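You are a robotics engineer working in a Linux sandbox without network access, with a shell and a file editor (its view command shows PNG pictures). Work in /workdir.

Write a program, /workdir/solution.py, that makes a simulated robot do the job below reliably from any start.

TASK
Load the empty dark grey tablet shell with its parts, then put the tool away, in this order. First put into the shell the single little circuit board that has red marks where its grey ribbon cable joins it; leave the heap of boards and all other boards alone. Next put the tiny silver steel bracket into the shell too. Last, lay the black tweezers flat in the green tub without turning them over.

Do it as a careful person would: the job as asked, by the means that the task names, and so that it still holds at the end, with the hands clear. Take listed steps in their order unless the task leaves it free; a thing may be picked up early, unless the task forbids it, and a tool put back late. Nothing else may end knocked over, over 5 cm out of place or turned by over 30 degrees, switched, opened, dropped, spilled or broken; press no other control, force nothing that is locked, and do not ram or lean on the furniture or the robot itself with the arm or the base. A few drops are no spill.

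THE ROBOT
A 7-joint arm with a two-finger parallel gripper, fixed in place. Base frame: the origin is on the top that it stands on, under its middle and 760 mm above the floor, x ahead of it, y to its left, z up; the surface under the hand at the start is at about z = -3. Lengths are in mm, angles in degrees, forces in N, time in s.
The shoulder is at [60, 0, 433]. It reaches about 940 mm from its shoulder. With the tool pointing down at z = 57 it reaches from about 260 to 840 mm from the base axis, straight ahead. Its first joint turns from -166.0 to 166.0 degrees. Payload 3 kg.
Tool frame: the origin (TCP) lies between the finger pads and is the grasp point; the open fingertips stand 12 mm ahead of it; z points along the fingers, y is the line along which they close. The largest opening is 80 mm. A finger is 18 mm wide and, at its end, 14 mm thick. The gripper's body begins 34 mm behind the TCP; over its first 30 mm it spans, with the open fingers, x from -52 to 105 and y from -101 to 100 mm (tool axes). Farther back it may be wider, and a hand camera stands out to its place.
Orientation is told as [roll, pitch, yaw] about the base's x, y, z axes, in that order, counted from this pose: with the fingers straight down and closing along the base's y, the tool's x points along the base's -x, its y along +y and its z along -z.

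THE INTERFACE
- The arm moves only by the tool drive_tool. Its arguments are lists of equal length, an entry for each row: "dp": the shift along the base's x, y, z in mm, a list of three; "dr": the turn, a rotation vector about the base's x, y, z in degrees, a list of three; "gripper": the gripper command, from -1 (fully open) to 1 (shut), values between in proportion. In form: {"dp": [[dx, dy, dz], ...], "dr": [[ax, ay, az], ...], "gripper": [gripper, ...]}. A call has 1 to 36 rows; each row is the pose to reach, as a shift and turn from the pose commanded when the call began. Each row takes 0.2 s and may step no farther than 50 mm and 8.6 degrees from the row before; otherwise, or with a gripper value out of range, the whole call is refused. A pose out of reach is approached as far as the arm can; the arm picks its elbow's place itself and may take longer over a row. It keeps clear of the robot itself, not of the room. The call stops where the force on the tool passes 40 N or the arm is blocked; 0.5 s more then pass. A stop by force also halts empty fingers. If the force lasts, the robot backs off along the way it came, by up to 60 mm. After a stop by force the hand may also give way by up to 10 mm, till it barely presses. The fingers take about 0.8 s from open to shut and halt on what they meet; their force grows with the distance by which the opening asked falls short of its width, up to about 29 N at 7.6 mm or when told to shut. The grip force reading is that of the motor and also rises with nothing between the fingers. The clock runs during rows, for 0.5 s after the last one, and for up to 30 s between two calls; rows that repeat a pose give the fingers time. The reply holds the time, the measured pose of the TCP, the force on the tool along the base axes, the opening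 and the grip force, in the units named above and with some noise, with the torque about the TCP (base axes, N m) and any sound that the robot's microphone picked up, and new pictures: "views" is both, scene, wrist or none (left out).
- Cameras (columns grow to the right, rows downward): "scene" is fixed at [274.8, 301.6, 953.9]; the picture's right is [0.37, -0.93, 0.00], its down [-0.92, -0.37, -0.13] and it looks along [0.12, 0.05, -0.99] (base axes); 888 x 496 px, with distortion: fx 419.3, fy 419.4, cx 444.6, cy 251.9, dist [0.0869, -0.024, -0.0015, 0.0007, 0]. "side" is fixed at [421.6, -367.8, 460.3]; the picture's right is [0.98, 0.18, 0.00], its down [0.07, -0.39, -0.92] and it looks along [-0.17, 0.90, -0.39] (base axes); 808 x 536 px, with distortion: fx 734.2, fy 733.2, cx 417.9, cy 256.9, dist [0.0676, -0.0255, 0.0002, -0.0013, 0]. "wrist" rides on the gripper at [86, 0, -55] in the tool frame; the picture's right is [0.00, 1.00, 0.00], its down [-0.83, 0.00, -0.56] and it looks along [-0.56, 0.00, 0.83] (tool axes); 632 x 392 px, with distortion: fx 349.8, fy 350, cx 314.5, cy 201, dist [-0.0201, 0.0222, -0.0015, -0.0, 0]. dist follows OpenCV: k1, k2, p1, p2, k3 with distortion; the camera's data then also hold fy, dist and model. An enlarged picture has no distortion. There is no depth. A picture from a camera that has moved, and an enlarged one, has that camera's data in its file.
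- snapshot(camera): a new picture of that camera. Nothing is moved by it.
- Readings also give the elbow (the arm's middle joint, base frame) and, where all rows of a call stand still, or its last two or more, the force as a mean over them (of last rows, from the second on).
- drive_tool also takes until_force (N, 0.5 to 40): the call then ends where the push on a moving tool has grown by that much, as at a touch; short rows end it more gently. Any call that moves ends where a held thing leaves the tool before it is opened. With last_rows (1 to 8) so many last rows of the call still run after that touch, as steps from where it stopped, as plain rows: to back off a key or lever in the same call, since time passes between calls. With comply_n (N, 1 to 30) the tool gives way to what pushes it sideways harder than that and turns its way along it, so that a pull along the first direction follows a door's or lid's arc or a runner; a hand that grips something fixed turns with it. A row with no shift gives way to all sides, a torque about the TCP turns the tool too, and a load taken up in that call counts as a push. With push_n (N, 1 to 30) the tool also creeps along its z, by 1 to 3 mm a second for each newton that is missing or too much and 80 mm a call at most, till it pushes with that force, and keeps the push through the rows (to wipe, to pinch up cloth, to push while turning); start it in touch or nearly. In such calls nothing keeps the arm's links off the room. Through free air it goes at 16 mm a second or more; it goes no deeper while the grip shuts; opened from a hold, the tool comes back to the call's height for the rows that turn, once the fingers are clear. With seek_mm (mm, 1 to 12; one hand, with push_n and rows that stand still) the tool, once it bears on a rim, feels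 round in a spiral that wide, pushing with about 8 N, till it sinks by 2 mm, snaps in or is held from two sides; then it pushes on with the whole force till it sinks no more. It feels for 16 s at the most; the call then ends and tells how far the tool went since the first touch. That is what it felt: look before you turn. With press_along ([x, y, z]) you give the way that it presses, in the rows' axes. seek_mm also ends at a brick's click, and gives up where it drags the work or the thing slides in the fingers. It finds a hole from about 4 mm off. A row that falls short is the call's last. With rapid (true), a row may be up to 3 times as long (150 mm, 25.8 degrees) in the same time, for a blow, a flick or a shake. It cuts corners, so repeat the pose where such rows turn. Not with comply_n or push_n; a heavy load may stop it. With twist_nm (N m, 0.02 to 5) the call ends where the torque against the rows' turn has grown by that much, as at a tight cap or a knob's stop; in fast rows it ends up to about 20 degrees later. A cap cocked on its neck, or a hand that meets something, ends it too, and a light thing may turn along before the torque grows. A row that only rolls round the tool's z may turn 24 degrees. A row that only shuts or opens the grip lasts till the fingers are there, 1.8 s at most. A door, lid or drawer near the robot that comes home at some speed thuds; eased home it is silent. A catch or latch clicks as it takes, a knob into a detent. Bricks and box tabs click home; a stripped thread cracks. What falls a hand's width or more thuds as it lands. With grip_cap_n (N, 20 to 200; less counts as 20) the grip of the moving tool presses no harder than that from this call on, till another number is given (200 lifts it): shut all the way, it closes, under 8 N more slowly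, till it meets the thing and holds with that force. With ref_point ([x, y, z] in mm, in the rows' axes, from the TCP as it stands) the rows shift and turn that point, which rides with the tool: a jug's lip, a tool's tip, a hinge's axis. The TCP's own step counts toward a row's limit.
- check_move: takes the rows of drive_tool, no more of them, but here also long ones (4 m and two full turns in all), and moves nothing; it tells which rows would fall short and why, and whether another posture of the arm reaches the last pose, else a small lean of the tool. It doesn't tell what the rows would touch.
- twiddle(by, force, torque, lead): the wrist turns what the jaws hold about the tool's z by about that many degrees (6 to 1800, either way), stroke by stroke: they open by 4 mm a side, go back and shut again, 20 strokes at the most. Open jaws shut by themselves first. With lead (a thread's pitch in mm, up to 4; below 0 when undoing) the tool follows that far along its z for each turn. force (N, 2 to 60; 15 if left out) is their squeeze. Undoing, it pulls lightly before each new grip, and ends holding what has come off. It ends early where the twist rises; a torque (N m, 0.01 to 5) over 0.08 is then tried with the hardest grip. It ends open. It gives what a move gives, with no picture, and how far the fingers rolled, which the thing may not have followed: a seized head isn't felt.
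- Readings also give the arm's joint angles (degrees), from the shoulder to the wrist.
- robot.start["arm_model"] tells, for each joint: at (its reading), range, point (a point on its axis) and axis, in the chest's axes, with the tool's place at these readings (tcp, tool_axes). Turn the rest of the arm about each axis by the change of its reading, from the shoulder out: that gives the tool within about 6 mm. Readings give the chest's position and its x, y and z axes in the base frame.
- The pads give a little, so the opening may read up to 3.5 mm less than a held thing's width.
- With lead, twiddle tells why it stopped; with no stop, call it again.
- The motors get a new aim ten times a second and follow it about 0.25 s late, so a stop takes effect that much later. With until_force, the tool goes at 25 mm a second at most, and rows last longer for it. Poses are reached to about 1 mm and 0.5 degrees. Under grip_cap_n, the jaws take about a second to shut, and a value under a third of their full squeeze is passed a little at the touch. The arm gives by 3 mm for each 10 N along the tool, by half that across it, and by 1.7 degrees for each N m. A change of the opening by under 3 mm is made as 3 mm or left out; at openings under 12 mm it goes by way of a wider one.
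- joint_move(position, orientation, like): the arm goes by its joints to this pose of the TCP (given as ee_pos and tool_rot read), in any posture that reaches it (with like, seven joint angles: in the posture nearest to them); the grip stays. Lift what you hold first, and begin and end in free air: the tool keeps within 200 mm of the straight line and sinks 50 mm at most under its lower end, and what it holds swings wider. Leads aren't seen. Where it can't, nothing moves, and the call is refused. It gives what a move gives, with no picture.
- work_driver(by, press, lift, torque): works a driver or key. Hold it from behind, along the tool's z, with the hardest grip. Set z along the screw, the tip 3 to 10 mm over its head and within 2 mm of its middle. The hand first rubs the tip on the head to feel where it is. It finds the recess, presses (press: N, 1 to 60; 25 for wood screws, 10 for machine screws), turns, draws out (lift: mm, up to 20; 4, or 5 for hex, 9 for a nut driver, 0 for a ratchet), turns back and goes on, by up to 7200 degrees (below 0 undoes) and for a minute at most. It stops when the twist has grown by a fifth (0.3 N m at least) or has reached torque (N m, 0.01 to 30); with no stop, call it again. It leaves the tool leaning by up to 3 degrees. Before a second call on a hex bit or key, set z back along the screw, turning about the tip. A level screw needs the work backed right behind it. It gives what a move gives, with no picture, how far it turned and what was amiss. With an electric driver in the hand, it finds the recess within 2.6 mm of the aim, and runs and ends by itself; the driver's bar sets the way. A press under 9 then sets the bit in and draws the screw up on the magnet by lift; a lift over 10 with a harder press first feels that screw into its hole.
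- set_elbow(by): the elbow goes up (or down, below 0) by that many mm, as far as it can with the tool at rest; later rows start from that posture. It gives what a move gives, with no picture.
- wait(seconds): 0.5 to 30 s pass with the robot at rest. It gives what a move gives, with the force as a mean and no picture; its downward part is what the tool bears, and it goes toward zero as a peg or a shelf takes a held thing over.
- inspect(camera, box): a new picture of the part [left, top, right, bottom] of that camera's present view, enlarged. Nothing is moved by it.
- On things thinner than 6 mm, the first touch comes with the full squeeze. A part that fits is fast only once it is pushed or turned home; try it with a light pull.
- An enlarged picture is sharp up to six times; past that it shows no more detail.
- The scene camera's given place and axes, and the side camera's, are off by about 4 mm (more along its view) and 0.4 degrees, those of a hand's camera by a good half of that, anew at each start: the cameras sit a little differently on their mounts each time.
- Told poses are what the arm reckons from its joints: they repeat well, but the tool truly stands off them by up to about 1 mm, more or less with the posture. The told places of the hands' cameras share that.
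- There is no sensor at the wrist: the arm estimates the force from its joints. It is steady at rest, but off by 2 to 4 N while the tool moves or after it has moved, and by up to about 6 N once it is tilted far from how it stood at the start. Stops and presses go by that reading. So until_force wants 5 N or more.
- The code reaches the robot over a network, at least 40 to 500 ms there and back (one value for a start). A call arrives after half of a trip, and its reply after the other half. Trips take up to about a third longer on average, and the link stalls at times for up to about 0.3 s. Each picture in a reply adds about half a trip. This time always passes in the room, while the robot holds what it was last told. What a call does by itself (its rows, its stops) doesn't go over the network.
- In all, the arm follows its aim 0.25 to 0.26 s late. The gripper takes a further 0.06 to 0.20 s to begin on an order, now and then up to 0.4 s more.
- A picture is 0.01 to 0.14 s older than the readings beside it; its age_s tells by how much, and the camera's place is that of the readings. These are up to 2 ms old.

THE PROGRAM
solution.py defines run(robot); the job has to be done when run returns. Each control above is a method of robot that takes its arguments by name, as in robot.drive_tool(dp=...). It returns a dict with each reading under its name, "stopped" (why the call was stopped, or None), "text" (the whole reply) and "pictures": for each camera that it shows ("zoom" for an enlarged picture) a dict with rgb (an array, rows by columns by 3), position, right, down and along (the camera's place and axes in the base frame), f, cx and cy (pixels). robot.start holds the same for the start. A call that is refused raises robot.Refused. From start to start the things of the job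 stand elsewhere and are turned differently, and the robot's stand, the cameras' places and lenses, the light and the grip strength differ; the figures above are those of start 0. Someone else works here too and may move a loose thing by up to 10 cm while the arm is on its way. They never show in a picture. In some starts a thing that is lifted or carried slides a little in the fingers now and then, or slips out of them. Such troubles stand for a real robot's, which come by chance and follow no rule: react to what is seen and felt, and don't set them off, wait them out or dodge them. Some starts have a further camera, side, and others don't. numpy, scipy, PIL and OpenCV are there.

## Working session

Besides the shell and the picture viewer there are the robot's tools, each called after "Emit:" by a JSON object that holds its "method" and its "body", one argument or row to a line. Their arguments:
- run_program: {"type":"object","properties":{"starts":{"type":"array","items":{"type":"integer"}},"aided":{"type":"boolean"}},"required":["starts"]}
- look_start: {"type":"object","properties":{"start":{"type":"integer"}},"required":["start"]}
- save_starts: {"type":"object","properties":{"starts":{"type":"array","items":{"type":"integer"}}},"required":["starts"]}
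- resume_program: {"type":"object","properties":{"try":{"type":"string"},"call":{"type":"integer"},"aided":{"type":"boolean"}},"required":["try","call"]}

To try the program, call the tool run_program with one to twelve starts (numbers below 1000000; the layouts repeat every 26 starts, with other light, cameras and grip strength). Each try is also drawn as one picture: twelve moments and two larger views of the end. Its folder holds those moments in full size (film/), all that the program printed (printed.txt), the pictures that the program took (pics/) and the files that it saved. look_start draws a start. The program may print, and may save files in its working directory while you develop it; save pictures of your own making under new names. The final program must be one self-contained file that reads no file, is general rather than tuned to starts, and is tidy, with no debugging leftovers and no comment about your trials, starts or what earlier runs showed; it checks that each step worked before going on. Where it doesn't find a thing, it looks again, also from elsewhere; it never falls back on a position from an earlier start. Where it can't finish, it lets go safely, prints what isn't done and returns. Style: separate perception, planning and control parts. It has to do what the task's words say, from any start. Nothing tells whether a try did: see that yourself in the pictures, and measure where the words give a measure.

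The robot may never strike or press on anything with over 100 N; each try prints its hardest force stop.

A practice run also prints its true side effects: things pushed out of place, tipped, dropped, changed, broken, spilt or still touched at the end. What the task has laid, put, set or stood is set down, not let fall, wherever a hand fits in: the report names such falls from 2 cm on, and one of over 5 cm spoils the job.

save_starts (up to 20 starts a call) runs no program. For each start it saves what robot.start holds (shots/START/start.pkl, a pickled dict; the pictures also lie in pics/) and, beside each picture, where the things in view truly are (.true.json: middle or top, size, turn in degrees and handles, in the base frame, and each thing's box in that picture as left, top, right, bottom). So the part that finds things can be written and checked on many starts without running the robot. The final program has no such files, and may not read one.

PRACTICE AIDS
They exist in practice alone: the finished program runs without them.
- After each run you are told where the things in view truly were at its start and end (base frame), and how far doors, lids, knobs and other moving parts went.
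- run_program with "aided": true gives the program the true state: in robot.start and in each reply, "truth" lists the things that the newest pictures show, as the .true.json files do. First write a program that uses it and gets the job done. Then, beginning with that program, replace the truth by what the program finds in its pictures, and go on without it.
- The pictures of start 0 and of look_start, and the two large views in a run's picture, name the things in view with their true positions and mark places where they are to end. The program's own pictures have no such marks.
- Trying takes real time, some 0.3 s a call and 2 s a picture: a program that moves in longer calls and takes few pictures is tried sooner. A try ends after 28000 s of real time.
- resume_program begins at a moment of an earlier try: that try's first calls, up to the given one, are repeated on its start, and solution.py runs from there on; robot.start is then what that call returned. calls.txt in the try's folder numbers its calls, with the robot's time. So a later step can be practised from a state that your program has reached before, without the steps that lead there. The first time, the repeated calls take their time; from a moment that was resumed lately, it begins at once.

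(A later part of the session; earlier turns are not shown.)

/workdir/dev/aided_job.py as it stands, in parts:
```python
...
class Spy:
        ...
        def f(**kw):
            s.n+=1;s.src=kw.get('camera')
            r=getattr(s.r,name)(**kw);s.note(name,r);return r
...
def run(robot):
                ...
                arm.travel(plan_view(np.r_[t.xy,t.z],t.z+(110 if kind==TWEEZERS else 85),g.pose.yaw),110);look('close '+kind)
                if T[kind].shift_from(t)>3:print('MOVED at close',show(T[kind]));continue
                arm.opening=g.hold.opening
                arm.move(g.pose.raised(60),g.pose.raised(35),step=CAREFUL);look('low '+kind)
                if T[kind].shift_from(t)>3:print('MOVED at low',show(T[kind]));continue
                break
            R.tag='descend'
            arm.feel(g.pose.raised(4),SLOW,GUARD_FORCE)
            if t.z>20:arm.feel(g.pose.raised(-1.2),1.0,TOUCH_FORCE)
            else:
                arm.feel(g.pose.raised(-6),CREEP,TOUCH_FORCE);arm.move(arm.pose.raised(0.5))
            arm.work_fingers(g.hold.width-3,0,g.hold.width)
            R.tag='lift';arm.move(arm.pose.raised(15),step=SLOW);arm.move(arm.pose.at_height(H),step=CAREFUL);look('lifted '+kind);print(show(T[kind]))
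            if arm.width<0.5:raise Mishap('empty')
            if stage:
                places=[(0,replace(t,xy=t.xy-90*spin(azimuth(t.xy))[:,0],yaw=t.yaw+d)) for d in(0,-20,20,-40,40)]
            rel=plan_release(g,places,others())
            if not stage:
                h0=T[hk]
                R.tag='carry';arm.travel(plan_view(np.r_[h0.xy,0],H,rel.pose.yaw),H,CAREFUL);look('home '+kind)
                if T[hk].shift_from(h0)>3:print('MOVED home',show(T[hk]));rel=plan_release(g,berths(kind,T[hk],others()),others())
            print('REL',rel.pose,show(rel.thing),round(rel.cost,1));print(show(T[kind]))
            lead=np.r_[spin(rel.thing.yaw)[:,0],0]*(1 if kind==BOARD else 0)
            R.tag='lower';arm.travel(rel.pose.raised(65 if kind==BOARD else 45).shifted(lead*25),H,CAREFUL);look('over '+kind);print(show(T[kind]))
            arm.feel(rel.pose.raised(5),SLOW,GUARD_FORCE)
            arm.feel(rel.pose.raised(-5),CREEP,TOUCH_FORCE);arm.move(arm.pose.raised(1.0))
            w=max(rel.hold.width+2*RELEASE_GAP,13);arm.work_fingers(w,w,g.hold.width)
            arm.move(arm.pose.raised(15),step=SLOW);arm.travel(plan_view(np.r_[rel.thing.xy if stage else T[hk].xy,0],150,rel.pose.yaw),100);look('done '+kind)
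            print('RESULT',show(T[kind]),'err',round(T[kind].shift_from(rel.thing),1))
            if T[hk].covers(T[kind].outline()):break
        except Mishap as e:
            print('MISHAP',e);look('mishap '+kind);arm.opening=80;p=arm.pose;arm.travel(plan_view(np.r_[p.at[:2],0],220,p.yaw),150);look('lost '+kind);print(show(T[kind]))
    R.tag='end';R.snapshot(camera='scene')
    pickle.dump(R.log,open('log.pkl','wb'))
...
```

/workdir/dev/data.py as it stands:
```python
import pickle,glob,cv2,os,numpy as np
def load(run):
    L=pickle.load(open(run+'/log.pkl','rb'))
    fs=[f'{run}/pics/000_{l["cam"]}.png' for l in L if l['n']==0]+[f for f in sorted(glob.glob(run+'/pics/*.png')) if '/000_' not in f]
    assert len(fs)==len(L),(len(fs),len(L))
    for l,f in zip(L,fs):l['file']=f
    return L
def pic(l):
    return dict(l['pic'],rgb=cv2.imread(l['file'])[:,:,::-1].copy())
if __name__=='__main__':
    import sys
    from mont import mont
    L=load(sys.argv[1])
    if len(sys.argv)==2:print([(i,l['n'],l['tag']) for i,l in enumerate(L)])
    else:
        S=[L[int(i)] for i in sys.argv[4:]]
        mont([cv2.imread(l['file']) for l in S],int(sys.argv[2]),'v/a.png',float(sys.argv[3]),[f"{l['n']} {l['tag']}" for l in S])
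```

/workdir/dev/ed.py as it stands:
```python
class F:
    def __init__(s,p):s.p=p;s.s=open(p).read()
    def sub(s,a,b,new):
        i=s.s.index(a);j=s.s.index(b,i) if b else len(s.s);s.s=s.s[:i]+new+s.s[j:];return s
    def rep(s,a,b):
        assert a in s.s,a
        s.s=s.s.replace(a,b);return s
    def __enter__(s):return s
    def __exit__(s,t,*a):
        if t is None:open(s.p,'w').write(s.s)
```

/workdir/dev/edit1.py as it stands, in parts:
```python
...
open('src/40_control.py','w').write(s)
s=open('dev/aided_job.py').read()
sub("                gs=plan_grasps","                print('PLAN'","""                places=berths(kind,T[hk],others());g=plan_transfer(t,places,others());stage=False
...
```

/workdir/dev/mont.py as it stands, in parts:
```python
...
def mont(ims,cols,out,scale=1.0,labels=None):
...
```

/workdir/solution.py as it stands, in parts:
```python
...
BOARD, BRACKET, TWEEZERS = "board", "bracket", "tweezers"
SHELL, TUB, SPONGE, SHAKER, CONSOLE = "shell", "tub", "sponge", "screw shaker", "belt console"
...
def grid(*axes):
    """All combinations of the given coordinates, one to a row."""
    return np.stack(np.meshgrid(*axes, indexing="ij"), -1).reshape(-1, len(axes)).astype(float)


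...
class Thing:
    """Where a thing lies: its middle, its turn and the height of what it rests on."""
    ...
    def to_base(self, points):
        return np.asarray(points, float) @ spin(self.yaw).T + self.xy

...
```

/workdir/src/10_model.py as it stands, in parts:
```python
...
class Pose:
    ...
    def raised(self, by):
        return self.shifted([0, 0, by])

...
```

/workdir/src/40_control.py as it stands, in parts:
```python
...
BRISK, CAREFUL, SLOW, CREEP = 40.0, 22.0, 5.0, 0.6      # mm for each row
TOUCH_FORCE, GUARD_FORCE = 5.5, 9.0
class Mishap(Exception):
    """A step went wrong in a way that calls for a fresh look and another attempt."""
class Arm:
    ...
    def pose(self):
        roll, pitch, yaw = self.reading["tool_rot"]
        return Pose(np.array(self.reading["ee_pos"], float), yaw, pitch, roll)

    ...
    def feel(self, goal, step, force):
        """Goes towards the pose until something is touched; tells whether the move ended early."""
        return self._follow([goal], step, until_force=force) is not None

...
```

```bash
cd /workdir && c(){ sed 's/np.float64//g; s/q4,7 [-0-9. ]*//; s/the commanded.*//; s/the force on the tool changed.*/TOUCH/' | cut -c1-140; }; sed -n 8,52p runs/009_start39/printed.txt | c; echo; sed -n 30,46p runs/009_start32/printed.txt | c; sed -n 18,21p runs/009_start39/calls.txt | cut -c1-300
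```

```text
11 descend 17.8 [171.9, 719.4, 47.9] [0.2, -0.1, -179.9] Fz 0.6 w 56.0 0.0 
12 descend 19.7 [171.9, 720.4, 43.0] [0.2, -0.1, -179.9] Fz 1.0 w 56.0 0.4 
13 descend 22.2 [172.2, 720.6, 43.3] [0.0, 0.0, 179.6] Fz 1.5 w 42.6 40.7 
14 lift 24.2 [172.2, 720.3, 58.1] [0.0, 0.0, 179.6] Fz -1.6 w 42.6 40.6 
15 lift 25.9 [172.0, 720.2, 115.5] [0.0, 0.0, 179.6] Fz -0.3 w 42.6 41.1 
board [170. 720.] yaw -1 z 104.0 tilt 0
17 carry 30.3 [123.7, 418.9, 114.5] [0.1, 0.1, 112.2] Fz 0.1 w 6.4 0.0 stopped in row 16: the held thing left the tool; 
MISHAP stopped in row 16: the held thing left the tool; 
19 mishap board 32.7 [149.3, 358.6, 219.8] [0.0, -0.1, 112.2] Fz -0.3 w 80.0 0.1 
board [123. 421.] yaw -69 z 3.0 tilt 0
board [123. 421.] yaw -69 z 3.0 tilt 0
PLAN Hold(spot=(2, 0), yaw=180, width=44, gap=6, bite=0.5, cost=0.0) Pose(at=array([123.7167359 , 419.13283915,  15.        ]), yaw=111.0, p
21 lost board 36.0 [119.5, 429.1, 87.5] [-0.1, 0.1, 110.9] Fz 0.3 w 80.0 0.1 
23 close board 37.7 [122.8, 419.8, 50.6] [-0.2, 0.0, 111.0] Fz 0.6 w 56.0 0.1 
25 descend 40.5 [124.0, 418.5, 19.0] [0.3, -0.1, 110.9] Fz 0.5 w 56.0 0.0 
26 descend 43.6 [124.0, 419.1, 15.1] [0.2, -0.1, 110.9] Fz 2.4 w 56.0 0.0 stopped in row 11: TOUCH
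27 descend 44.5 [124.0, 419.1, 15.5] [0.3, -0.1, 110.9] Fz 2.2 w 56.0 0.0 
28 descend 46.6 [124.0, 419.0, 15.3] [0.3, -0.1, 111.3] Fz 1.4 w 42.6 42.4 
29 lift 48.5 [124.0, 419.1, 30.2] [0.3, -0.1, 111.3] Fz -0.7 w 42.6 42.3 
30 lift 50.5 [124.2, 418.6, 115.6] [0.3, -0.1, 111.3] Fz 0.1 w 42.6 42.5 
board [123. 422.] yaw -69 z 103.0 tilt 0
32 carry 51.7 [123.1, 419.3, 114.7] [-0.2, 0.2, 111.8] Fz -0.3 w 42.6 43.2 
REL Pose(at=array([120.28343433, 466.12004703,  15.        ]), yaw=(112.0), pitch=(0.0), roll=(0.0)) board [119.5 468. ] yaw -68 z 3.0 tilt 
board [122. 422.] yaw -68 z 102.0 tilt 1
34 lower 53.6 [130.0, 442.8, 79.9] [0.0, -0.1, 112.1] Fz 0.1 w 42.6 41.9 
board [129. 446.] yaw -68 z 68.0 tilt 0
36 over board 57.8 [119.9, 465.6, 20.3] [0.0, -0.1, 112.2] Fz -0.3 w 42.6 42.5 
37 over board 60.5 [120.1, 466.9, 15.5] [0.0, -0.1, 112.2] Fz 1.2 w 42.6 42.7 stopped in row 10: TOUCH
38 over board 61.5 [120.4, 466.8, 16.3] [0.0, -0.1, 112.2] Fz 0.9 w 42.6 42.8 
39 over board 63.4 [120.4, 466.8, 16.2] [0.0, -0.1, 111.8] Fz -0.2 w 53.6 0.1 
40 over board 65.3 [120.1, 466.1, 31.3] [0.0, -0.1, 111.8] Fz -1.8 w 53.6 0.1 
41 over board 67.4 [130.8, 401.1, 150.3] [0.1, 0.0, 112.3] Fz -0.3 w 53.6 0.1 
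RESULT board [120. 470.] yaw -68 z 3.0 tilt 0 err 2.1
bracket [170. 665.] yaw -179 z 32.0 tilt 0
PLAN Hold(spot=(0, 0), yaw=270, width=26, gap=5, bite=3.3, cost=0.0) Pose(at=array([170., 665.,  44.]), yaw=91.0, pitch=(0.0), roll=(0.0)) 0
43 done board 70.9 [170.4, 674.5, 117.0] [-0.1, 0.4, 90.9] Fz 0.0 w 79.8 0.1 
45 close bracket 73.0 [169.6, 665.3, 78.5] [-0.1, -0.2, 90.9] Fz 0.7 w 35.7 0.1 
47 descend 75.9 [170.9, 664.7, 48.6] [-0.1, -0.1, 90.9] Fz 1.2 w 35.7 0.1 
48 descend 77.8 [169.3, 665.4, 43.0] [-0.1, -0.2, 90.9] Fz 1.7 w 35.7 0.5 
49 descend 80.1 [169.5, 665.3, 43.2] [0.2, 0.1, 90.9] Fz 2.4 w 24.9 42.1 
50 lift 82.1 [169.3, 665.4, 57.1] [0.2, 0.1, 90.9] Fz -0.7 w 24.9 41.9 
51 lift 83.2 [170.1, 664.5, 95.6] [0.2, 0.2, 90.9] Fz 0.9 w 24.9 41.8 
bracket [170. 665.] yaw -179 z 84.0 tilt 1
53 carry 86.8 [123.1, 428.2, 94.8] [-0.1, -0.2, 42.4] Fz 0.7 w 24.9 42.2 
REL Pose(at=array([100.50138559, 411.27563899,  15.        ]), yaw=(402.0), pitch=(0.0), roll=(0.0)) bracket [100.5 411.3] yaw 132 z 3.0 til

board [183. 430.] yaw -108 z 103.0 tilt 1
33 lower 50.9 [191.4, 451.4, 80.6] [0.3, 0.1, 71.9] Fz 0.8 w 42.9 26.7 
board [215. 446.] yaw -118 z 3.0 tilt 0
35 over board 51.9 [191.4, 451.1, 79.2] [0.3, 0.1, 71.4] Fz 0.5 w 0.0 20.7 stopped in row 1: the held thing left the tool; 
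36 over board 59.9 [193.7, 458.3, 59.6] [0.3, 0.1, 71.4] Fz 1.7 w 0.0 20.3 
37 over board 67.8 [196.1, 465.0, 38.4] [0.3, 0.1, 71.9] Fz -0.1 w 0.0 21.0 
38 over board 75.7 [197.5, 471.7, 18.3] [-0.1, -0.3, 71.9] Fz 1.1 w 0.0 20.8 
39 over board 77.8 [199.5, 473.3, 17.1] [-0.1, 0.4, 71.9] Fz 2.0 w 0.0 20.3 stopped in row 7: TOUCH
40 over board 78.7 [198.6, 472.7, 17.4] [-0.1, 0.4, 71.9] Fz 1.2 w 0.0 20.8 
41 over board 83.7 [198.7, 472.8, 17.5] [-0.1, 0.4, 71.9] Fz 1.0 w 54.0 0.0 
42 over board 85.6 [198.6, 472.9, 32.9] [-0.1, 0.4, 71.9] Fz -0.5 w 54.0 0.1 
43 over board 87.8 [181.4, 408.9, 149.6] [-0.1, -0.3, 72.0] Fz 0.6 w 54.0 0.0 
RESULT board [234. 440.] yaw -120 z 3.0 tilt 0 err 49.7
bracket [308. 598.] yaw 28 z 32.0 tilt 1
PLAN Hold(spot=(0, 0), yaw=90, width=26, gap=5, bite=3.3, cost=0.0) Pose(at=array([308., 598.,  44.]), yaw=118.0, pitch=(0.0), roll=(0.0)) 0
45 done board 91.2 [303.3, 606.1, 116.6] [0.1, 0.2, 118.1] Fz 1.5 w 80.1 0.1 
47 close bracket 92.9 [308.1, 598.3, 79.6] [0.0, 0.1, 117.9] Fz 1.4 w 35.7 0.0 
18 30.5 s snapshot
19 32.7 s drive_tool
20 32.9 s snapshot
21 36.0 s drive_tool
```

```bash
cd /workdir && grep -h "^PLAN.*width=4," runs/008_start*/printed.txt runs/009_start*/printed.txt | sed 's/np.float64//g; s/Pose(at.*yaw=/ /; s/width.*cost//' | cut -c1-100; ls -d runs/008* runs/009* | tr '\n' ' '; python3 - <<'E'
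import sys;sys.path.insert(0,'dev')
from ed import F
with F('dev/aided_job.py') as f:
    f.rep("if t.z>20:arm.feel(g.pose.raised(-1.2),1.0,TOUCH_FORCE)","if t.z>20:arm.feel(g.pose.raised(-7),1.5,12)")
    f.rep("arm.feel(rel.pose.raised(5),SLOW,GUARD_FORCE)","arm.feel(rel.pose.raised(5),SLOW,GUARD_FORCE)\n            if 'left' in (arm.reading['stopped'] or ''):raise Mishap('left')")
E
cat src/10_model.py src/30_plan.py src/40_control.py dev/aided_job.py > solution.py
```

```text
PLAN Hold(spot=(5, 0), yaw=0, =0.25)  113.0, pitch=(0.0), roll=(0.0)) 2.3 stage False 2.1 s
PLAN Hold(spot=(-35, 0), yaw=180, =2.25)  206.0, pitch=(12.0), roll=(0.0)) 4.4 stage False 5.3 s
PLAN Hold(spot=(-5, 0), yaw=180, =0.0)  512.0, pitch=(0.0), roll=(0.0)) 0.7 stage False 4.1 s
PLAN Hold(spot=(25, 0), yaw=180, =2.25)  472.0, pitch=(-4.0), roll=(-8.0)) 8.7 stage False 2.8 s
PLAN Hold(spot=(-5, 0), yaw=180, =0.0)  464.0, pitch=(0.0), roll=(0.0)) 2.1 stage False 3.2 s
PLAN Hold(spot=(-5, 0), yaw=180, =0.0)  460.0, pitch=(0.0), roll=(0.0)) 1.7 stage False 3.6 s
PLAN Hold(spot=(-5, 0), yaw=0, =0.0)  136.0, pitch=(0.0), roll=(0.0)) 0.2 stage False 3.4 s
PLAN Hold(spot=(-5, 0), yaw=180, =0.0)  451.0, pitch=(0.0), roll=(0.0)) 1.4 stage False 5.2 s
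PLAN Hold(spot=(-52, 0), yaw=0, =5.5225)  80.0, pitch=(-24.0), roll=(-12.0)) 21.1 stage False 1.8 s
PLAN Hold(spot=(25, 0), yaw=0, =2.25)  359.0, pitch=(0.0), roll=(0.0)) 3.6 stage False 3.4 s
PLAN Hold(spot=(45, 0), yaw=168, =11.75)  483.0, pitch=(-28.0), roll=(-12.0)) 30.2 stage False 0.9 s
PLAN Hold(spot=(5, 0), yaw=180, =0.25)  263.0, pitch=(0.0), roll=(0.0)) 1.5 stage False 3.5 s
runs/008_start2 runs/008_start8 runs/009_start32 runs/009_start35 runs/009_start39 runs/009_start42 runs/009_start43 runs/009_start45 runs/009_start46 runs/009_start49 runs/009_start50 runs/009_start51 
```

Emit:
{"method": "run_program", "body": {
  "starts": [32,39,2,42],
  "aided": true
}}

```text
start 32: the program ran to its end; ended at 124 s after 71 calls; force stops 0; side effects: none; picture: runs/010_start32/film.png
truly, at the start (base frame, mm): returned board middle [346.0, 601.0, 34.0], turned -45.0 degrees; tablet shell middle [185.0, 435.0, 5.0], turned 142.0 degrees; steel bracket middle [315.0, 604.0, 34.0], turned 27.0 degrees; tweezers middle [424.0, 523.0, 4.0], turned 152.0 degrees; green pass tub inside top [304.0, 332.0, 2.0], turned 135.0 degrees; emergency stop middle [484.0, 109.0, 86.0], slid to 0.0 (shut 0.0, open 6.0); green pass tub middle [304.0, 332.0, 18.0], turned 135.0 degrees; screw shaker middle [598.0, 336.0, 15.0], turned 155.0 degrees; ribbon cable middle [425.0, 523.0, 21.0], turned to 8.2 degrees (shut 0.0, open 120.0); tweezer leg middle [426.0, 525.0, 4.0], turned to -0.0 degrees (shut 0.0, open 3.0); ribbon cable middle [379.0, 569.0, 31.0], turned to 4.4 degrees (shut 0.0, open 120.0); belt stop button middle [546.0, 55.0, 62.0], slid to -0.0 (shut 0.0, open 4.0); belt speed dial middle [492.0, 18.0, 65.0], turned to 0.0 degrees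 (shut 0.0, open 90.0); sponge middle [332.0, 587.0, 16.0]; belt start button middle [581.0, 20.0, 62.0], slid to -0.0 (shut 0.0, open 4.0); belt mains switch middle [536.0, -25.0, 65.0], turned to 90.0 degrees (shut 0.0, open 90.0)
truly, at the end (base frame, mm): returned board middle [201.0, 477.0, 5.0], turned -108.0 degrees; tablet shell middle [185.0, 435.0, 5.0], turned 142.0 degrees; steel bracket middle [145.0, 431.0, 5.0], turned 62.0 degrees; tweezers middle [303.0, 333.0, 6.0], turned 45.0 degrees; green pass tub inside top [304.0, 332.0, 2.0], turned 135.0 degrees; green pass tub middle [304.0, 332.0, 18.0], turned 135.0 degrees; tweezer leg middle [304.0, 330.0, 6.0], turned to -0.0 degrees (shut 0.0, open 3.0); ribbon cable middle [165.0, 371.0, 5.0], turned to -2.6 degrees (shut 0.0, open 120.0); ribbon cable middle [186.0, 433.0, 4.0], turned to 0.6 degrees (shut 0.0, open 120.0); foam sheet middle [103.0, 432.0, 0.0], its own corners [[280.0, 472.0, 1.0], [133.0, 590.0, 1.0], [-73.0, 393.0, -2.0], [74.0, 275.0, -2.0]], 100% lying open; emergency stop middle [484.0, 109.0, 86.0], slid to 0.0 (shut 0.0, open 6.0); sponge middle [331.0, 586.0, 16.0]; screw shaker middle [598.0, 336.0, 15.0], turned 155.0 degrees; strap snap middle [153.0, 622.0, 11.0], turned -1.0 degrees; belt speed dial middle [492.0, 18.0, 65.0], turned to 0.0 degrees (shut 0.0, open 90.0); belt stop button middle [546.0, 55.0, 62.0], slid to -0.0 (shut 0.0, open 4.0)
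truly, parts that move: emergency stop slides from 0 (shut) to 6 (open) mm: 0 at the start, 0 to 0 on the way, 0 at the end; ribbon cable turns from 0 (shut) to 120 (open) degrees: 8.2 at the start, 8.2 to 8.6 on the way, 8.6 at the end; tweezer leg turns from 0 (shut) to 3 (open) degrees: -0 at the start, -0 to 2.8 on the way, -0 at the end; ribbon cable turns from 0 (shut) to 120 (open) degrees: 4.4 at the start, 4.2 to 4.4 on the way, 4.2 at the end; belt stop button slides from 0 (shut) to 4 (open) mm: -0 at the start, -0 to -0 on the way, -0 at the end; belt speed dial turns from 0 (shut) to 90 (open) degrees: 0 at the start, 0 to 0 on the way, 0 at the end; belt start button slides from 0 (shut) to 4 (open) mm: -0 at the start, -0 to -0 on the way, -0 at the end; belt mains switch turns from 0 (shut) to 90 (open) degrees: 90 at the start, 90 to 90 on the way, 90 at the end

start 39: the program ran to its end; ended at 122 s after 71 calls; force stops 0; side effects: none; picture: runs/010_start39/film.png
truly, at the start (base frame, mm): returned board middle [170.0, 720.0, 34.0], turned 0.0 degrees; tablet shell middle [121.0, 426.0, 6.0], turned -178.0 degrees; steel bracket middle [170.0, 665.0, 34.0], turned 180.0 degrees; tweezers middle [426.0, 543.0, 4.0], turned 104.0 degrees; green pass tub inside top [330.0, 500.0, 2.0], turned 180.0 degrees; charging board middle [-132.0, 524.0, 20.0], turned 113.0 degrees; charging board middle [-120.0, 506.0, 19.0], turned 126.0 degrees; charging board middle [-111.0, 531.0, 17.0], turned 133.0 degrees; ribbon cable middle [-134.0, 513.0, 13.0], turned to 6.0 degrees (shut 0.0, open 120.0); ribbon cable middle [-146.0, 544.0, 14.0], turned to -9.4 degrees (shut 0.0, open 120.0); ribbon cable middle [-148.0, 526.0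, 14.0], turned to -0.2 degrees (shut 0.0, open 120.0); charging board middle [-125.0, 486.0, 15.0], turned 120.0 degrees; charging board middle [-128.0, 526.0, 12.0], turned 133.0 degrees; ribbon cable middle [-150.0, 566.0, 14.0], turned to -2.5 degrees (shut 0.0, open 120.0); ribbon cable middle [-143.0, 565.0, 12.0], turned to -3.5 degrees (shut 0.0, open 120.0); charging board middle [-116.0, 499.0, 11.0], turned 122.0 degrees
truly, at the end (base frame, mm): returned board middle [120.0, 469.0, 5.0], turned -68.0 degrees; tablet shell middle [121.0, 426.0, 5.0], turned -178.0 degrees; steel bracket middle [98.0, 403.0, 5.0], turned 122.0 degrees; tweezers middle [329.0, 501.0, 6.0], turned 90.0 degrees; green pass tub inside top [330.0, 500.0, 2.0], turned 180.0 degrees; green pass tub middle [330.0, 500.0, 18.0], turned 180.0 degrees; tweezer leg middle [332.0, 500.0, 6.0], turned to -0.0 degrees (shut 0.0, open 3.0); ribbon cable middle [137.0, 426.0, 4.0], turned to 0.6 degrees (shut 0.0, open 120.0); ribbon cable middle [162.0, 365.0, 5.0], turned to -2.7 degrees (shut 0.0, open 120.0); foam sheet middle [118.0, 429.0, 0.0], its own corners [[214.0, 582.0, 1.0], [27.0, 561.0, 1.0], [21.0, 276.0, -2.0], [208.0, 297.0, -2.0]], 100% lying open; emergency stop middle [615.0, 469.0, 86.0], slid to 0.0 (shut 0.0, open 6.0); sponge middle [170.0, 698.0, 16.0]; tiny screw middle [506.0, 734.0, 17.0], turned -139.0 degrees; screw shaker middle [535.0, 710.0, 15.0], turned -160.0 degrees; tiny screw middle [511.0, 736.0, 17.0], turned -39.0 degrees; tiny screw middle [517.0, 732.0, 17.0], turned 78.0 degrees
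truly, parts that move: ribbon cable turns from 0 (shut) to 120 (open) degrees: 6 at the start, 6 to 6 on the way, 6 at the end; ribbon cable turns from 0 (shut) to 120 (open) degrees: -9.4 at the start, -9.4 to -9.4 on the way, -9.4 at the end; ribbon cable turns from 0 (shut) to 120 (open) degrees: -0.2 at the start, -0.2 to -0.2 on the way, -0.2 at the end; ribbon cable turns from 0 (shut) to 120 (open) degrees: -2.5 at the start, -2.5 to -2.5 on the way, -2.5 at the end; ribbon cable turns from 0 (shut) to 120 (open) degrees: -3.5 at the start, -3.5 to -3.5 on the way, -3.5 at the end; tweezer leg turns from 0 (shut) to 3 (open) degrees: -0 at the start, -0 to 2.8 on the way, -0 at the end; emergency stop slides from 0 (shut) to 6 (open) mm: 0 at the start, 0 to 0 on the way, 0 at the end; ribbon cable turns from 0 (shut) to 120 (open) degrees: 8.2 at the start, 8.2 to 8.7 on the way, 8.7 at the end

start 2: the program ran to its end; ended at 147 s after 84 calls; force stops 0; side effects: none; picture: runs/010_start2/film.png
truly, at the start (base frame, mm): returned board middle [270.0, 720.0, 34.0], turned 0.0 degrees; tablet shell middle [273.0, 493.0, 5.0], turned 162.0 degrees; steel bracket middle [278.0, 682.0, 34.0], turned 70.0 degrees; tweezers middle [575.0, 506.0, 4.0], turned -67.0 degrees; green pass tub inside top [430.0, 500.0, 2.0], turned 180.0 degrees; foam sheet middle [218.0, 429.0, 0.0], its own corners [[314.0, 581.0, 1.0], [127.0, 561.0, 1.0], [121.0, 276.0, -2.0], [308.0, 297.0, -2.0]], 100% lying open; strap snap middle [119.0, 598.0, 11.0], turned 44.0 degrees; wrist strap middle [92.0, 571.0, 11.0], its own corners [[114.0, 595.0, 1.0], [117.0, 593.0, 1.0], [116.0, 592.0, 22.0], [114.0, 595.0, 22.0]], 17% lying open; charging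 board middle [17.0, 481.0, 1.0], turned 142.0 degrees; charging board middle [-5.0, 477.0, 13.0], turned 128.0 degrees; charging board middle [7.0, 522.0, 2.0], turned 125.0 degrees; sponge middle [270.0, 700.0, 16.0]; charging board middle [-11.0, 531.0, 17.0], turned 133.0 degrees; charging board middle [-3.0, 493.0, 5.0], turned 132.0 degrees; charging board middle [-20.0, 506.0, 19.0], turned 126.0 degrees; charging board middle [-8.0, 522.0, 9.0], turned 129.0 degrees
truly, at the end (base frame, mm): returned board middle [261.0, 453.0, 5.0], turned 52.0 degrees; tablet shell middle [273.0, 493.0, 5.0], turned 163.0 degrees; steel bracket middle [259.0, 518.0, 5.0], turned 43.0 degrees; tweezers middle [431.0, 501.0, 6.0], turned -90.0 degrees; green pass tub inside top [430.0, 500.0, 2.0], turned 180.0 degrees; green pass tub middle [430.0, 500.0, 18.0], turned 180.0 degrees; tweezer leg middle [428.0, 502.0, 6.0], turned to -0.0 degrees (shut 0.0, open 3.0); ribbon cable middle [330.0, 541.0, 4.0], turned to -0.6 degrees (shut 0.0, open 120.0); ribbon cable middle [289.0, 489.0, 4.0], turned to 0.6 degrees (shut 0.0, open 120.0); foam sheet middle [218.0, 429.0, 0.0], its own corners [[314.0, 581.0, 1.0], [127.0, 561.0, 1.0], [121.0, 276.0, -2.0], [308.0, 297.0, -2.0]], 100% lying open; emergency stop middle [715.0, 469.0, 86.0], slid to 0.0 (shut 0.0, open 6.0); sponge middle [271.0, 700.0, 16.0]; screw shaker middle [635.0, 710.0, 15.0], turned -160.0 degrees; strap snap middle [119.0, 598.0, 11.0], turned 44.0 degrees; wrist strap middle [92.0, 571.0, 11.0], its own corners [[114.0, 595.0, 1.0], [117.0, 593.0, 1.0], [116.0, 592.0, 22.0], [114.0, 595.0, 22.0]], 17% lying open; ribbon cable middle [726.0, 223.0, 3.0], turned to -0.6 degrees (shut 0.0, open 120.0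)
truly, parts that move: emergency stop slides from 0 (shut) to 6 (open) mm: 0 at the start, 0 to 0 on the way, 0 at the end; tweezer leg turns from 0 (shut) to 3 (open) degrees: -0 at the start, -0 to 2.8 on the way, -0 at the end; belt stop button slides from 0 (shut) to 4 (open) mm: -0 at the start, -0 to -0 on the way, -0 at the end; ribbon cable turns from 0 (shut) to 120 (open) degrees: 8.2 at the start, 8.2 to 8.7 on the way, 8.7 at the end; ribbon cable turns from 0 (shut) to 120 (open) degrees: -0.6 at the start, -0.6 to -0.6 on the way, -0.6 at the end; ribbon cable turns from 0 (shut) to 120 (open) degrees: 4.4 at the start, 4.4 to 4.4 on the way, 4.4 at the end; ribbon cable turns from 0 (shut) to 120 (open) degrees: -0.6 at the start, -0.6 to -0.6 on the way, -0.6 at the end; ribbon cable turns from 0 (shut) to 120 (open) degrees: 0.6 at the start, 0.6 to 0.6 on the way, 0.6 at the end

start 42: the program ran to its end; ended at 124 s after 71 calls; force stops 0; side effects: none; picture: runs/010_start42/film.png
truly, at the start (base frame, mm): returned board middle [488.0, 531.0, 34.0], turned -45.0 degrees; tablet shell middle [245.0, 357.0, 6.0], turned 137.0 degrees; steel bracket middle [484.0, 553.0, 34.0], turned 41.0 degrees; tweezers middle [588.0, 363.0, 4.0], turned 100.0 degrees; green pass tub inside top [445.0, 262.0, 2.0], turned 135.0 degrees; foam sheet middle [245.0, 362.0, 0.0], its own corners [[421.0, 401.0, 1.0], [274.0, 519.0, 1.0], [68.0, 322.0, -2.0], [216.0, 204.0, -2.0]], 100% lying open; wrist strap middle [257.0, 552.0, 11.0], its own corners [[289.0, 553.0, 1.0], [289.0, 549.0, 1.0], [289.0, 549.0, 22.0], [289.0, 553.0, 22.0]], 17% lying open; strap snap middle [294.0, 551.0, 11.0], turned -1.0 degrees; charging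 board middle [140.0, 540.0, 1.0], turned 97.0 degrees; charging board middle [121.0, 553.0, 13.0], turned 83.0 degrees; charging board middle [162.0, 576.0, 2.0], turned 80.0 degrees; green pass tub middle [445.0, 262.0, 18.0], turned 135.0 degrees; charging board middle [155.0, 596.0, 17.0], turned 88.0 degrees; charging board middle [134.0, 563.0, 5.0], turned 87.0 degrees; sponge middle [474.0, 516.0, 16.0]; charging board middle [132.0, 584.0, 19.0], turned 81.0 degrees
truly, at the end (base frame, mm): returned board middle [216.0, 325.0, 5.0], turned 27.0 degrees; tablet shell middle [245.0, 358.0, 5.0], turned 137.0 degrees; steel bracket middle [249.0, 393.0, 5.0], turned 49.0 degrees; tweezers middle [445.0, 263.0, 6.0], turned 45.0 degrees; green pass tub inside top [445.0, 262.0, 2.0], turned 135.0 degrees; green pass tub middle [445.0, 262.0, 18.0], turned 135.0 degrees; tweezer leg middle [446.0, 260.0, 6.0], turned to -0.0 degrees (shut 0.0, open 3.0); ribbon cable middle [316.0, 376.0, 5.0], turned to -3.6 degrees (shut 0.0, open 120.0); ribbon cable middle [257.0, 346.0, 4.0], turned to 0.6 degrees (shut 0.0, open 120.0); foam sheet middle [245.0, 362.0, 0.0], its own corners [[421.0, 401.0, 1.0], [274.0, 519.0, 1.0], [68.0, 322.0, -2.0], [215.0, 204.0, -2.0]], 100% lying open; emergency stop middle [625.0, 38.0, 86.0], slid to 0.0 (shut 0.0, open 6.0); sponge middle [474.0, 517.0, 16.0]; tiny screw middle [736.0, 303.0, 17.0], turned 176.0 degrees; screw shaker middle [739.0, 265.0, 15.0], turned 155.0 degrees; tiny screw middle [741.0, 301.0, 17.0], turned -84.0 degrees; tiny screw middle [742.0, 294.0, 17.0], turned 33.0 degrees
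truly, parts that move: tweezer leg turns from 0 (shut) to 3 (open) degrees: -0 at the start, -0 to 2.8 on the way, -0 at the end; ribbon cable turns from 0 (shut) to 120 (open) degrees: 8.2 at the start, 8.2 to 8.7 on the way, 8.7 at the end; ribbon cable turns from 0 (shut) to 120 (open) degrees: 4.4 at the start, 4.3 to 4.4 on the way, 4.3 at the end; emergency stop slides from 0 (shut) to 6 (open) mm: 0 at the start, 0 to 0 on the way, 0 at the end; ribbon cable turns from 0 (shut) to 120 (open) degrees: -8.6 at the start, -8.6 to -8.6 on the way, -8.6 at the end; ribbon cable turns from 0 (shut) to 120 (open) degrees: 4.2 at the start, 4.2 to 4.2 on the way, 4.2 at the end; ribbon cable turns from 0 (shut) to 120 (open) degrees: 9.1 at the start, 9.1 to 9.1 on the way, 9.1 at the end; ribbon cable turns from 0 (shut) to 120 (open) degrees: 15.9 at the start, 15.9 to 15.9 on the way, 15.9 at the end
```

```bash
cd /workdir && c(){ sed 's/np.float64//g; s/q4,7 [-0-9. ]*//; s/the commanded.*//; s/the force on the tool changed.*/TOUCH/' | cut -c1-140; }; for s in 32 39 2 42; do echo "== $s"; grep -E "^(12|13|14) |left the" runs/010_start$s/printed.txt | c;  grep -E "^(board|bracket|tweezers|RESULT)" runs/010_start$s/printed.txt | awk '{if($1=="RESULT")printf("=%s/%s | ",$(NF-2),$NF);else printf("%s:%s ",$(NF-2),$NF)}'; echo; done; python3 dev/data.py runs/010_start39 3 0.8 9 11 15 17 21 23
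```

```text
== 32
12 descend 18.9 [347.6, 599.5, 39.6] [0.5, -0.1, 135.3] Fz 5.0 w 56.1 0.2 
13 descend 21.5 [347.4, 599.6, 39.3] [0.5, 0.0, 134.9] Fz 5.2 w 43.2 25.7 
14 lift 23.4 [347.4, 599.3, 52.2] [0.3, -0.1, 134.9] Fz 0.0 w 43.2 25.7 
32.0:0 104.0:3 103.0:3 69.0:3 =0/0.7 | 32.0:0 83.0:2 82.0:2 46.0:4 =0/1.1 | 0.0:1 83.0:1 81.0:1 45.0:1 =1/1.4 | 
== 39
12 descend 20.1 [172.2, 720.8, 40.0] [0.1, -0.1, 179.9] Fz 4.4 w 56.0 0.2 
13 descend 22.8 [172.5, 720.9, 39.5] [0.2, 0.1, 179.9] Fz 5.2 w 42.9 40.5 
14 lift 24.7 [172.1, 720.4, 52.2] [0.1, 0.1, 179.9] Fz -1.5 w 42.6 41.1 
32.0:0 107.0:1 102.0:3 67.0:3 =0/1.1 | 32.0:0 86.0:2 84.0:2 46.0:3 =0/3.0 | 0.0:1 84.0:1 82.0:1 47.0:1 =1/1.4 | 
== 2
12 descend 21.0 [270.1, 737.2, 40.2] [-0.1, 0.0, 89.7] Fz 7.2 w 36.0 0.0 
13 descend 23.8 [270.2, 736.6, 40.6] [-0.4, -0.3, 89.8] Fz 6.7 w 23.8 31.5 
14 lift 25.8 [270.2, 736.4, 51.9] [-0.4, -0.1, 89.9] Fz 1.7 w 23.8 31.6 
58 lift 104.9 [573.1, 510.9, 91.3] [-0.2, -0.1, 113.1] Fz 0.6 w 0.0 24.6 stopped in row 6: the held thing left the tool; 
MISHAP stopped in row 6: the held thing left the tool; 
32.0:0 105.0:3 105.0:3 68.0:4 =0/1.0 | 32.0:0 84.0:4 85.0:3 49.0:4 =0/1.2 | 0.0:1 0.0:1 0.0:1 82.0:1 82.0:1 46.0:1 =1/1.4 | 
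== 42
12 descend 18.9 [489.6, 530.2, 40.1] [-0.1, 0.1, 135.3] Fz 5.3 w 56.1 0.2 
13 descend 21.8 [489.4, 530.0, 39.7] [0.3, 0.4, 135.5] Fz 5.6 w 43.4 26.5 
14 lift 23.9 [489.5, 529.3, 51.9] [0.1, 0.3, 135.4] Fz 0.2 w 43.4 25.8 
32.0:0 103.0:4 102.0:5 68.0:5 =0/1.3 | 32.0:0 84.0:9 84.0:8 50.0:8 =0/1.6 | 0.0:1 80.0:1 82.0:1 45.0:1 =1/1.0 | 
```

View /workdir/v/a.png

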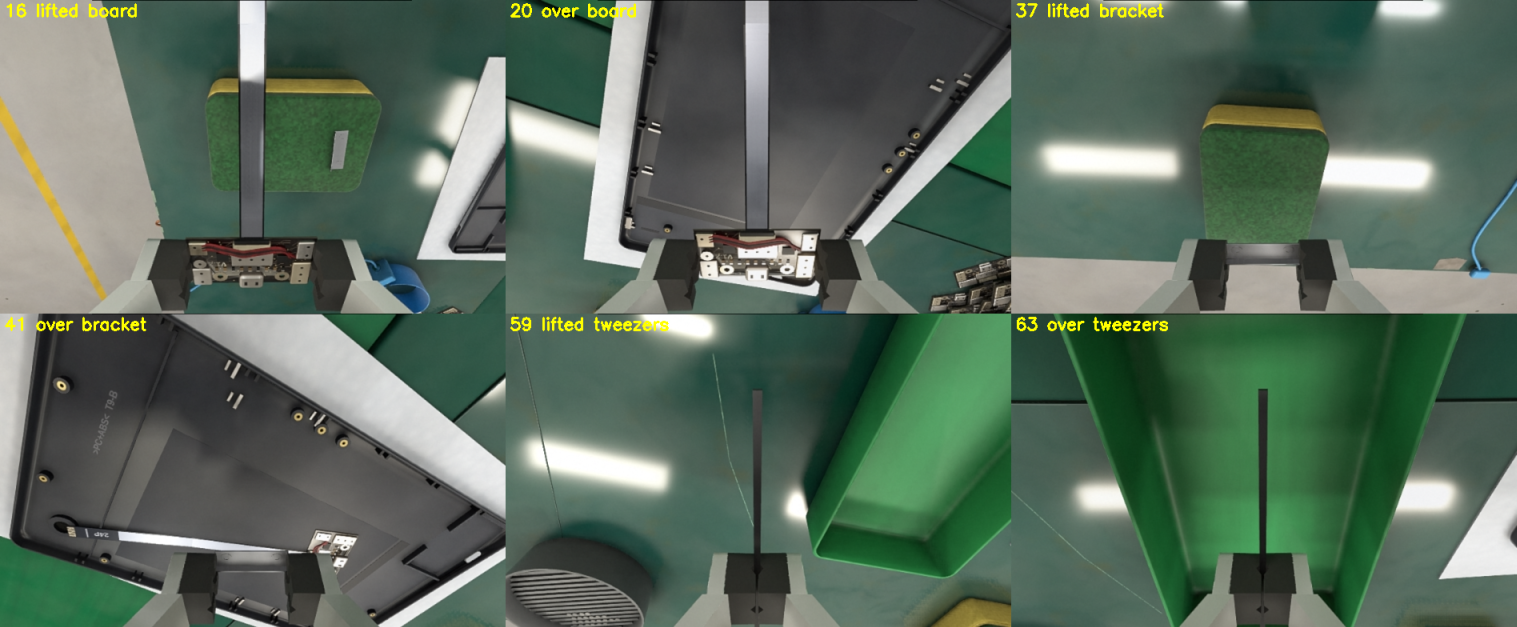

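```bash
cd /workdir && cat > dev/t3.py <<'E'
import sys,glob;sys.path.insert(0,'.');sys.path.insert(0,'dev')
from solution import *
from data import *
def proj(p,P):
    d=np.asarray(P,float)-p['position'];z=d@p['along'];x=d@p['right']/z;y=d@p['down']/z
    k=p.get('dist') or [0]*5;r=x*x+y*y;g=1+k[0]*r+k[1]*r*r
    return np.stack([p['cx']+p['f']*x*g,p['cy']+p.get('fy',p['f'])*y*g],-1)
S={}
for run in sorted(glob.glob('runs/00[89]*')):
    L=load(run)
    for k in('tweezers','bracket','shell','tub','board'):
        a=np.array(L[0]['T'][k][:2]);b=[l for l in L if l['tag']=='close '+k] or [L[-1]]
        d=np.linalg.norm(np.array(b[0]['T'][k][:2])-a)
        if d>5:print(run,k,d)
    for l in L:
        if not(l['tag'].split()[0] in('start','zoom','survey')) or l['cam']=='side':continue
        p=pic(l);T={k:Thing(k,np.array(v[:2]),v[2],v[3]) for k,v in l['T'].items()};b=T[BOARD]
        R={'tub':(T[TUB].to_base(grid(range(-60,61,10),range(-20,21,10))),2),'shell':(T[SHELL].to_base(grid(range(-90,91,10),range(-50,51,10))),3),
           'sponge':(b.to_base(grid([-25,-20,20,25],range(-55,15,5))),32),'mat':(b.to_base(grid(range(170,290,10),range(-100,40,10))),0),'belt':(b.to_base(grid(range(100,300,20),range(-420,-350,10))),-3)}
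        for k,(xy,z) in R.items():
            uv=proj(p,np.c_[xy,np.full(len(xy),z)]).round().astype(int);h,w=p['rgb'].shape[:2]
            ok=(uv[:,0]>=0)&(uv[:,0]<w)&(uv[:,1]>=0)&(uv[:,1]<(290 if l['cam']=='wrist' else h))
            if ok.mean()<.7:continue
            c=np.median(p['rgb'][uv[ok,1],uv[ok,0]],0)+8.
            S.setdefault((k,l['cam']=='wrist'),[]).append([c[1]-8,np.log(c[1]/c[0]),np.log(c[1]/c[2])])
for k in sorted(S):
    a=np.array(S[k]);print(k,len(a),' | '.join(str(np.percentile(a[:,i],[0,10,50,90,100]).round(2)) for i in range(3)))
E
python3 dev/t3.py; python3 - <<'E'
import sys,glob;sys.path.insert(0,'dev')
from data import *;from mont import mont
ims=[]
for r in sorted(glob.glob('runs/00[89]*')):
    L=load(r);ims.append(cv2.imread(L[6]['file']))
mont(ims,3,'v/a.png',0.8)
E
```

```text
runs/008_start2 bracket 50.00999900019995Traceback (most recent call last):
  File "/workdir/dev/t3.py", line 21, in <module>
    uv=proj(p,np.c_[xy,np.full(len(xy),z)]).round().astype(int);h,w=p['rgb'].shape[:2]
       ~~~~^^^^^^^^^^^^^^^^^^^^^^^^^^^^^^^^
  File "/workdir/dev/t3.py", line 6, in proj
    k=p.get('dist') or [0]*5;r=x*x+y*y;g=1+k[0]*r+k[1]*r*r
      ^^^^^^^^^^^^^^^^^^^^^^
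ValueError: The truth value of an array with more than one element is ambiguous. Use a.any() or a.all()
```

View /workdir/v/a.png

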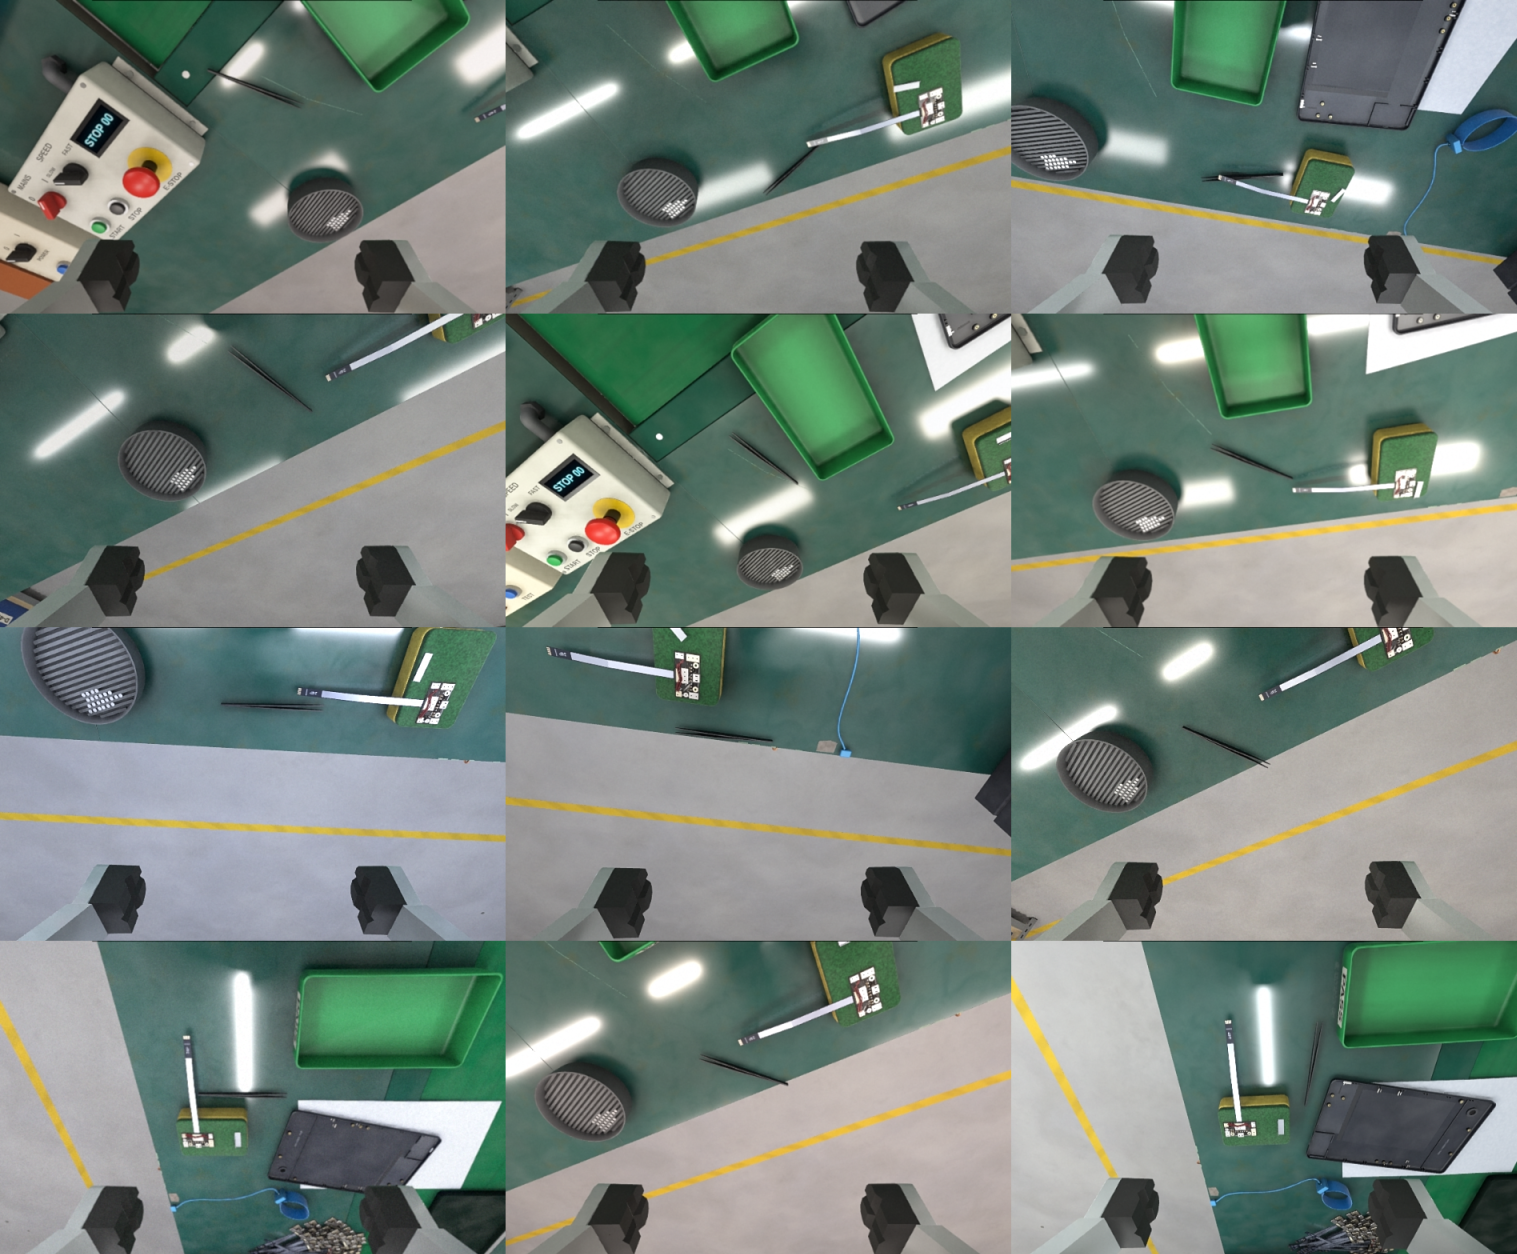

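```bash
cd /workdir && sed -i "s/k=p.get('dist') or \[0\]\*5/k=p.get('dist',[0]*5)/" dev/t3.py && python3 dev/t3.py; python3 - <<'E'
import sys,glob;sys.path.insert(0,'dev')
from data import *;from mont import mont
L=load('runs/009_start39')
for i in(0,1,3,5):print({k:(v if np.size(v)==1 else np.shape(v)) for k,v in L[i]['pic'].items()})
ims=[]
for r in sorted(glob.glob('runs/00[89]*')):
    L=load(r);ims.append(cv2.imread(L[5]['file']))
mont(ims,4,'v/a.png',0.6)
E
```

```text
runs/008_start2 bracket 50.00999900019995
runs/009_start32 bracket 9.219544457292887
('belt', False) 15 [ 81.   84.2 112.  125.4 189. ] | [0.02 0.94 1.02 1.09 1.15] | [-0.02  0.37  0.43  0.45  0.45]
('belt', True) 13 [ 88.   94.2 111.  121.  126. ] | [0.79 0.86 0.95 1.05 1.07] | [0.39 0.39 0.41 0.45 0.47]
('mat', False) 22 [ 82.   86.6 109.5 123.6 126. ] | [0.15 0.22 0.27 0.3  0.31] | [-0.    0.04  0.06  0.09  0.1 ]
('mat', True) 13 [ 90.   96.2 106.  119.4 121.5] | [0.19 0.23 0.28 0.34 0.37] | [-0.03  0.05  0.08  0.1   0.12]
('shell', False) 21 [ 70.  70.  84.  94. 103.] | [-0.03 -0.02  0.03  0.04  0.07] | [-0.12 -0.12 -0.07 -0.04 -0.01]
('shell', True) 18 [ 68.   73.8  89.5 111.3 127. ] | [-0.04 -0.02  0.01  0.03  0.05] | [-0.13 -0.1  -0.03 -0.01  0.  ]
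('sponge', False) 31 [ 77.5  88.  102.  116.  124. ] | [0.09 0.38 0.44 0.49 0.5 ] | [0.3  0.31 0.36 0.39 0.43]
('sponge', True) 15 [101.5 106.9 119.  135.4 140. ] | [0.31 0.34 0.38 0.43 0.48] | [0.24 0.27 0.33 0.36 0.37]
('tub', False) 26 [127.  137.  167.  186.5 192. ] | [0.49 0.53 0.59 0.65 0.74] | [0.33 0.35 0.38 0.43 0.44]
('tub', True) 18 [138.  148.9 165.5 189.5 194. ] | [0.59 0.61 0.65 0.73 0.79] | [0.34 0.39 0.43 0.46 0.47]
{'position': (3,), 'right': (3,), 'down': (3,), 'along': (3,), 'f': 548.6, 'cx': 444.6, 'cy': 251.9, 'fy': 548.8, 'dist': (5,), 'model': 'radial', 'age_s': 0.036}
{'position': (3,), 'right': (3,), 'down': (3,), 'along': (3,), 'f': 349.8, 'cx': 314.5, 'cy': 201.0, 'fy': 350.0, 'dist': (5,), 'model': 'radial', 'age_s': 0.038}
{'position': (3,), 'right': (3,), 'down': (3,), 'along': (3,), 'f': 1460.9, 'cx': 151.1, 'cy': 330.3, 'age_s': 0.025}
{'position': (3,), 'right': (3,), 'down': (3,), 'along': (3,), 'f': 349.8, 'cx': 314.5, 'cy': 201.0, 'fy': 350.0, 'dist': (5,), 'model': 'radial', 'age_s': 0.041}
```

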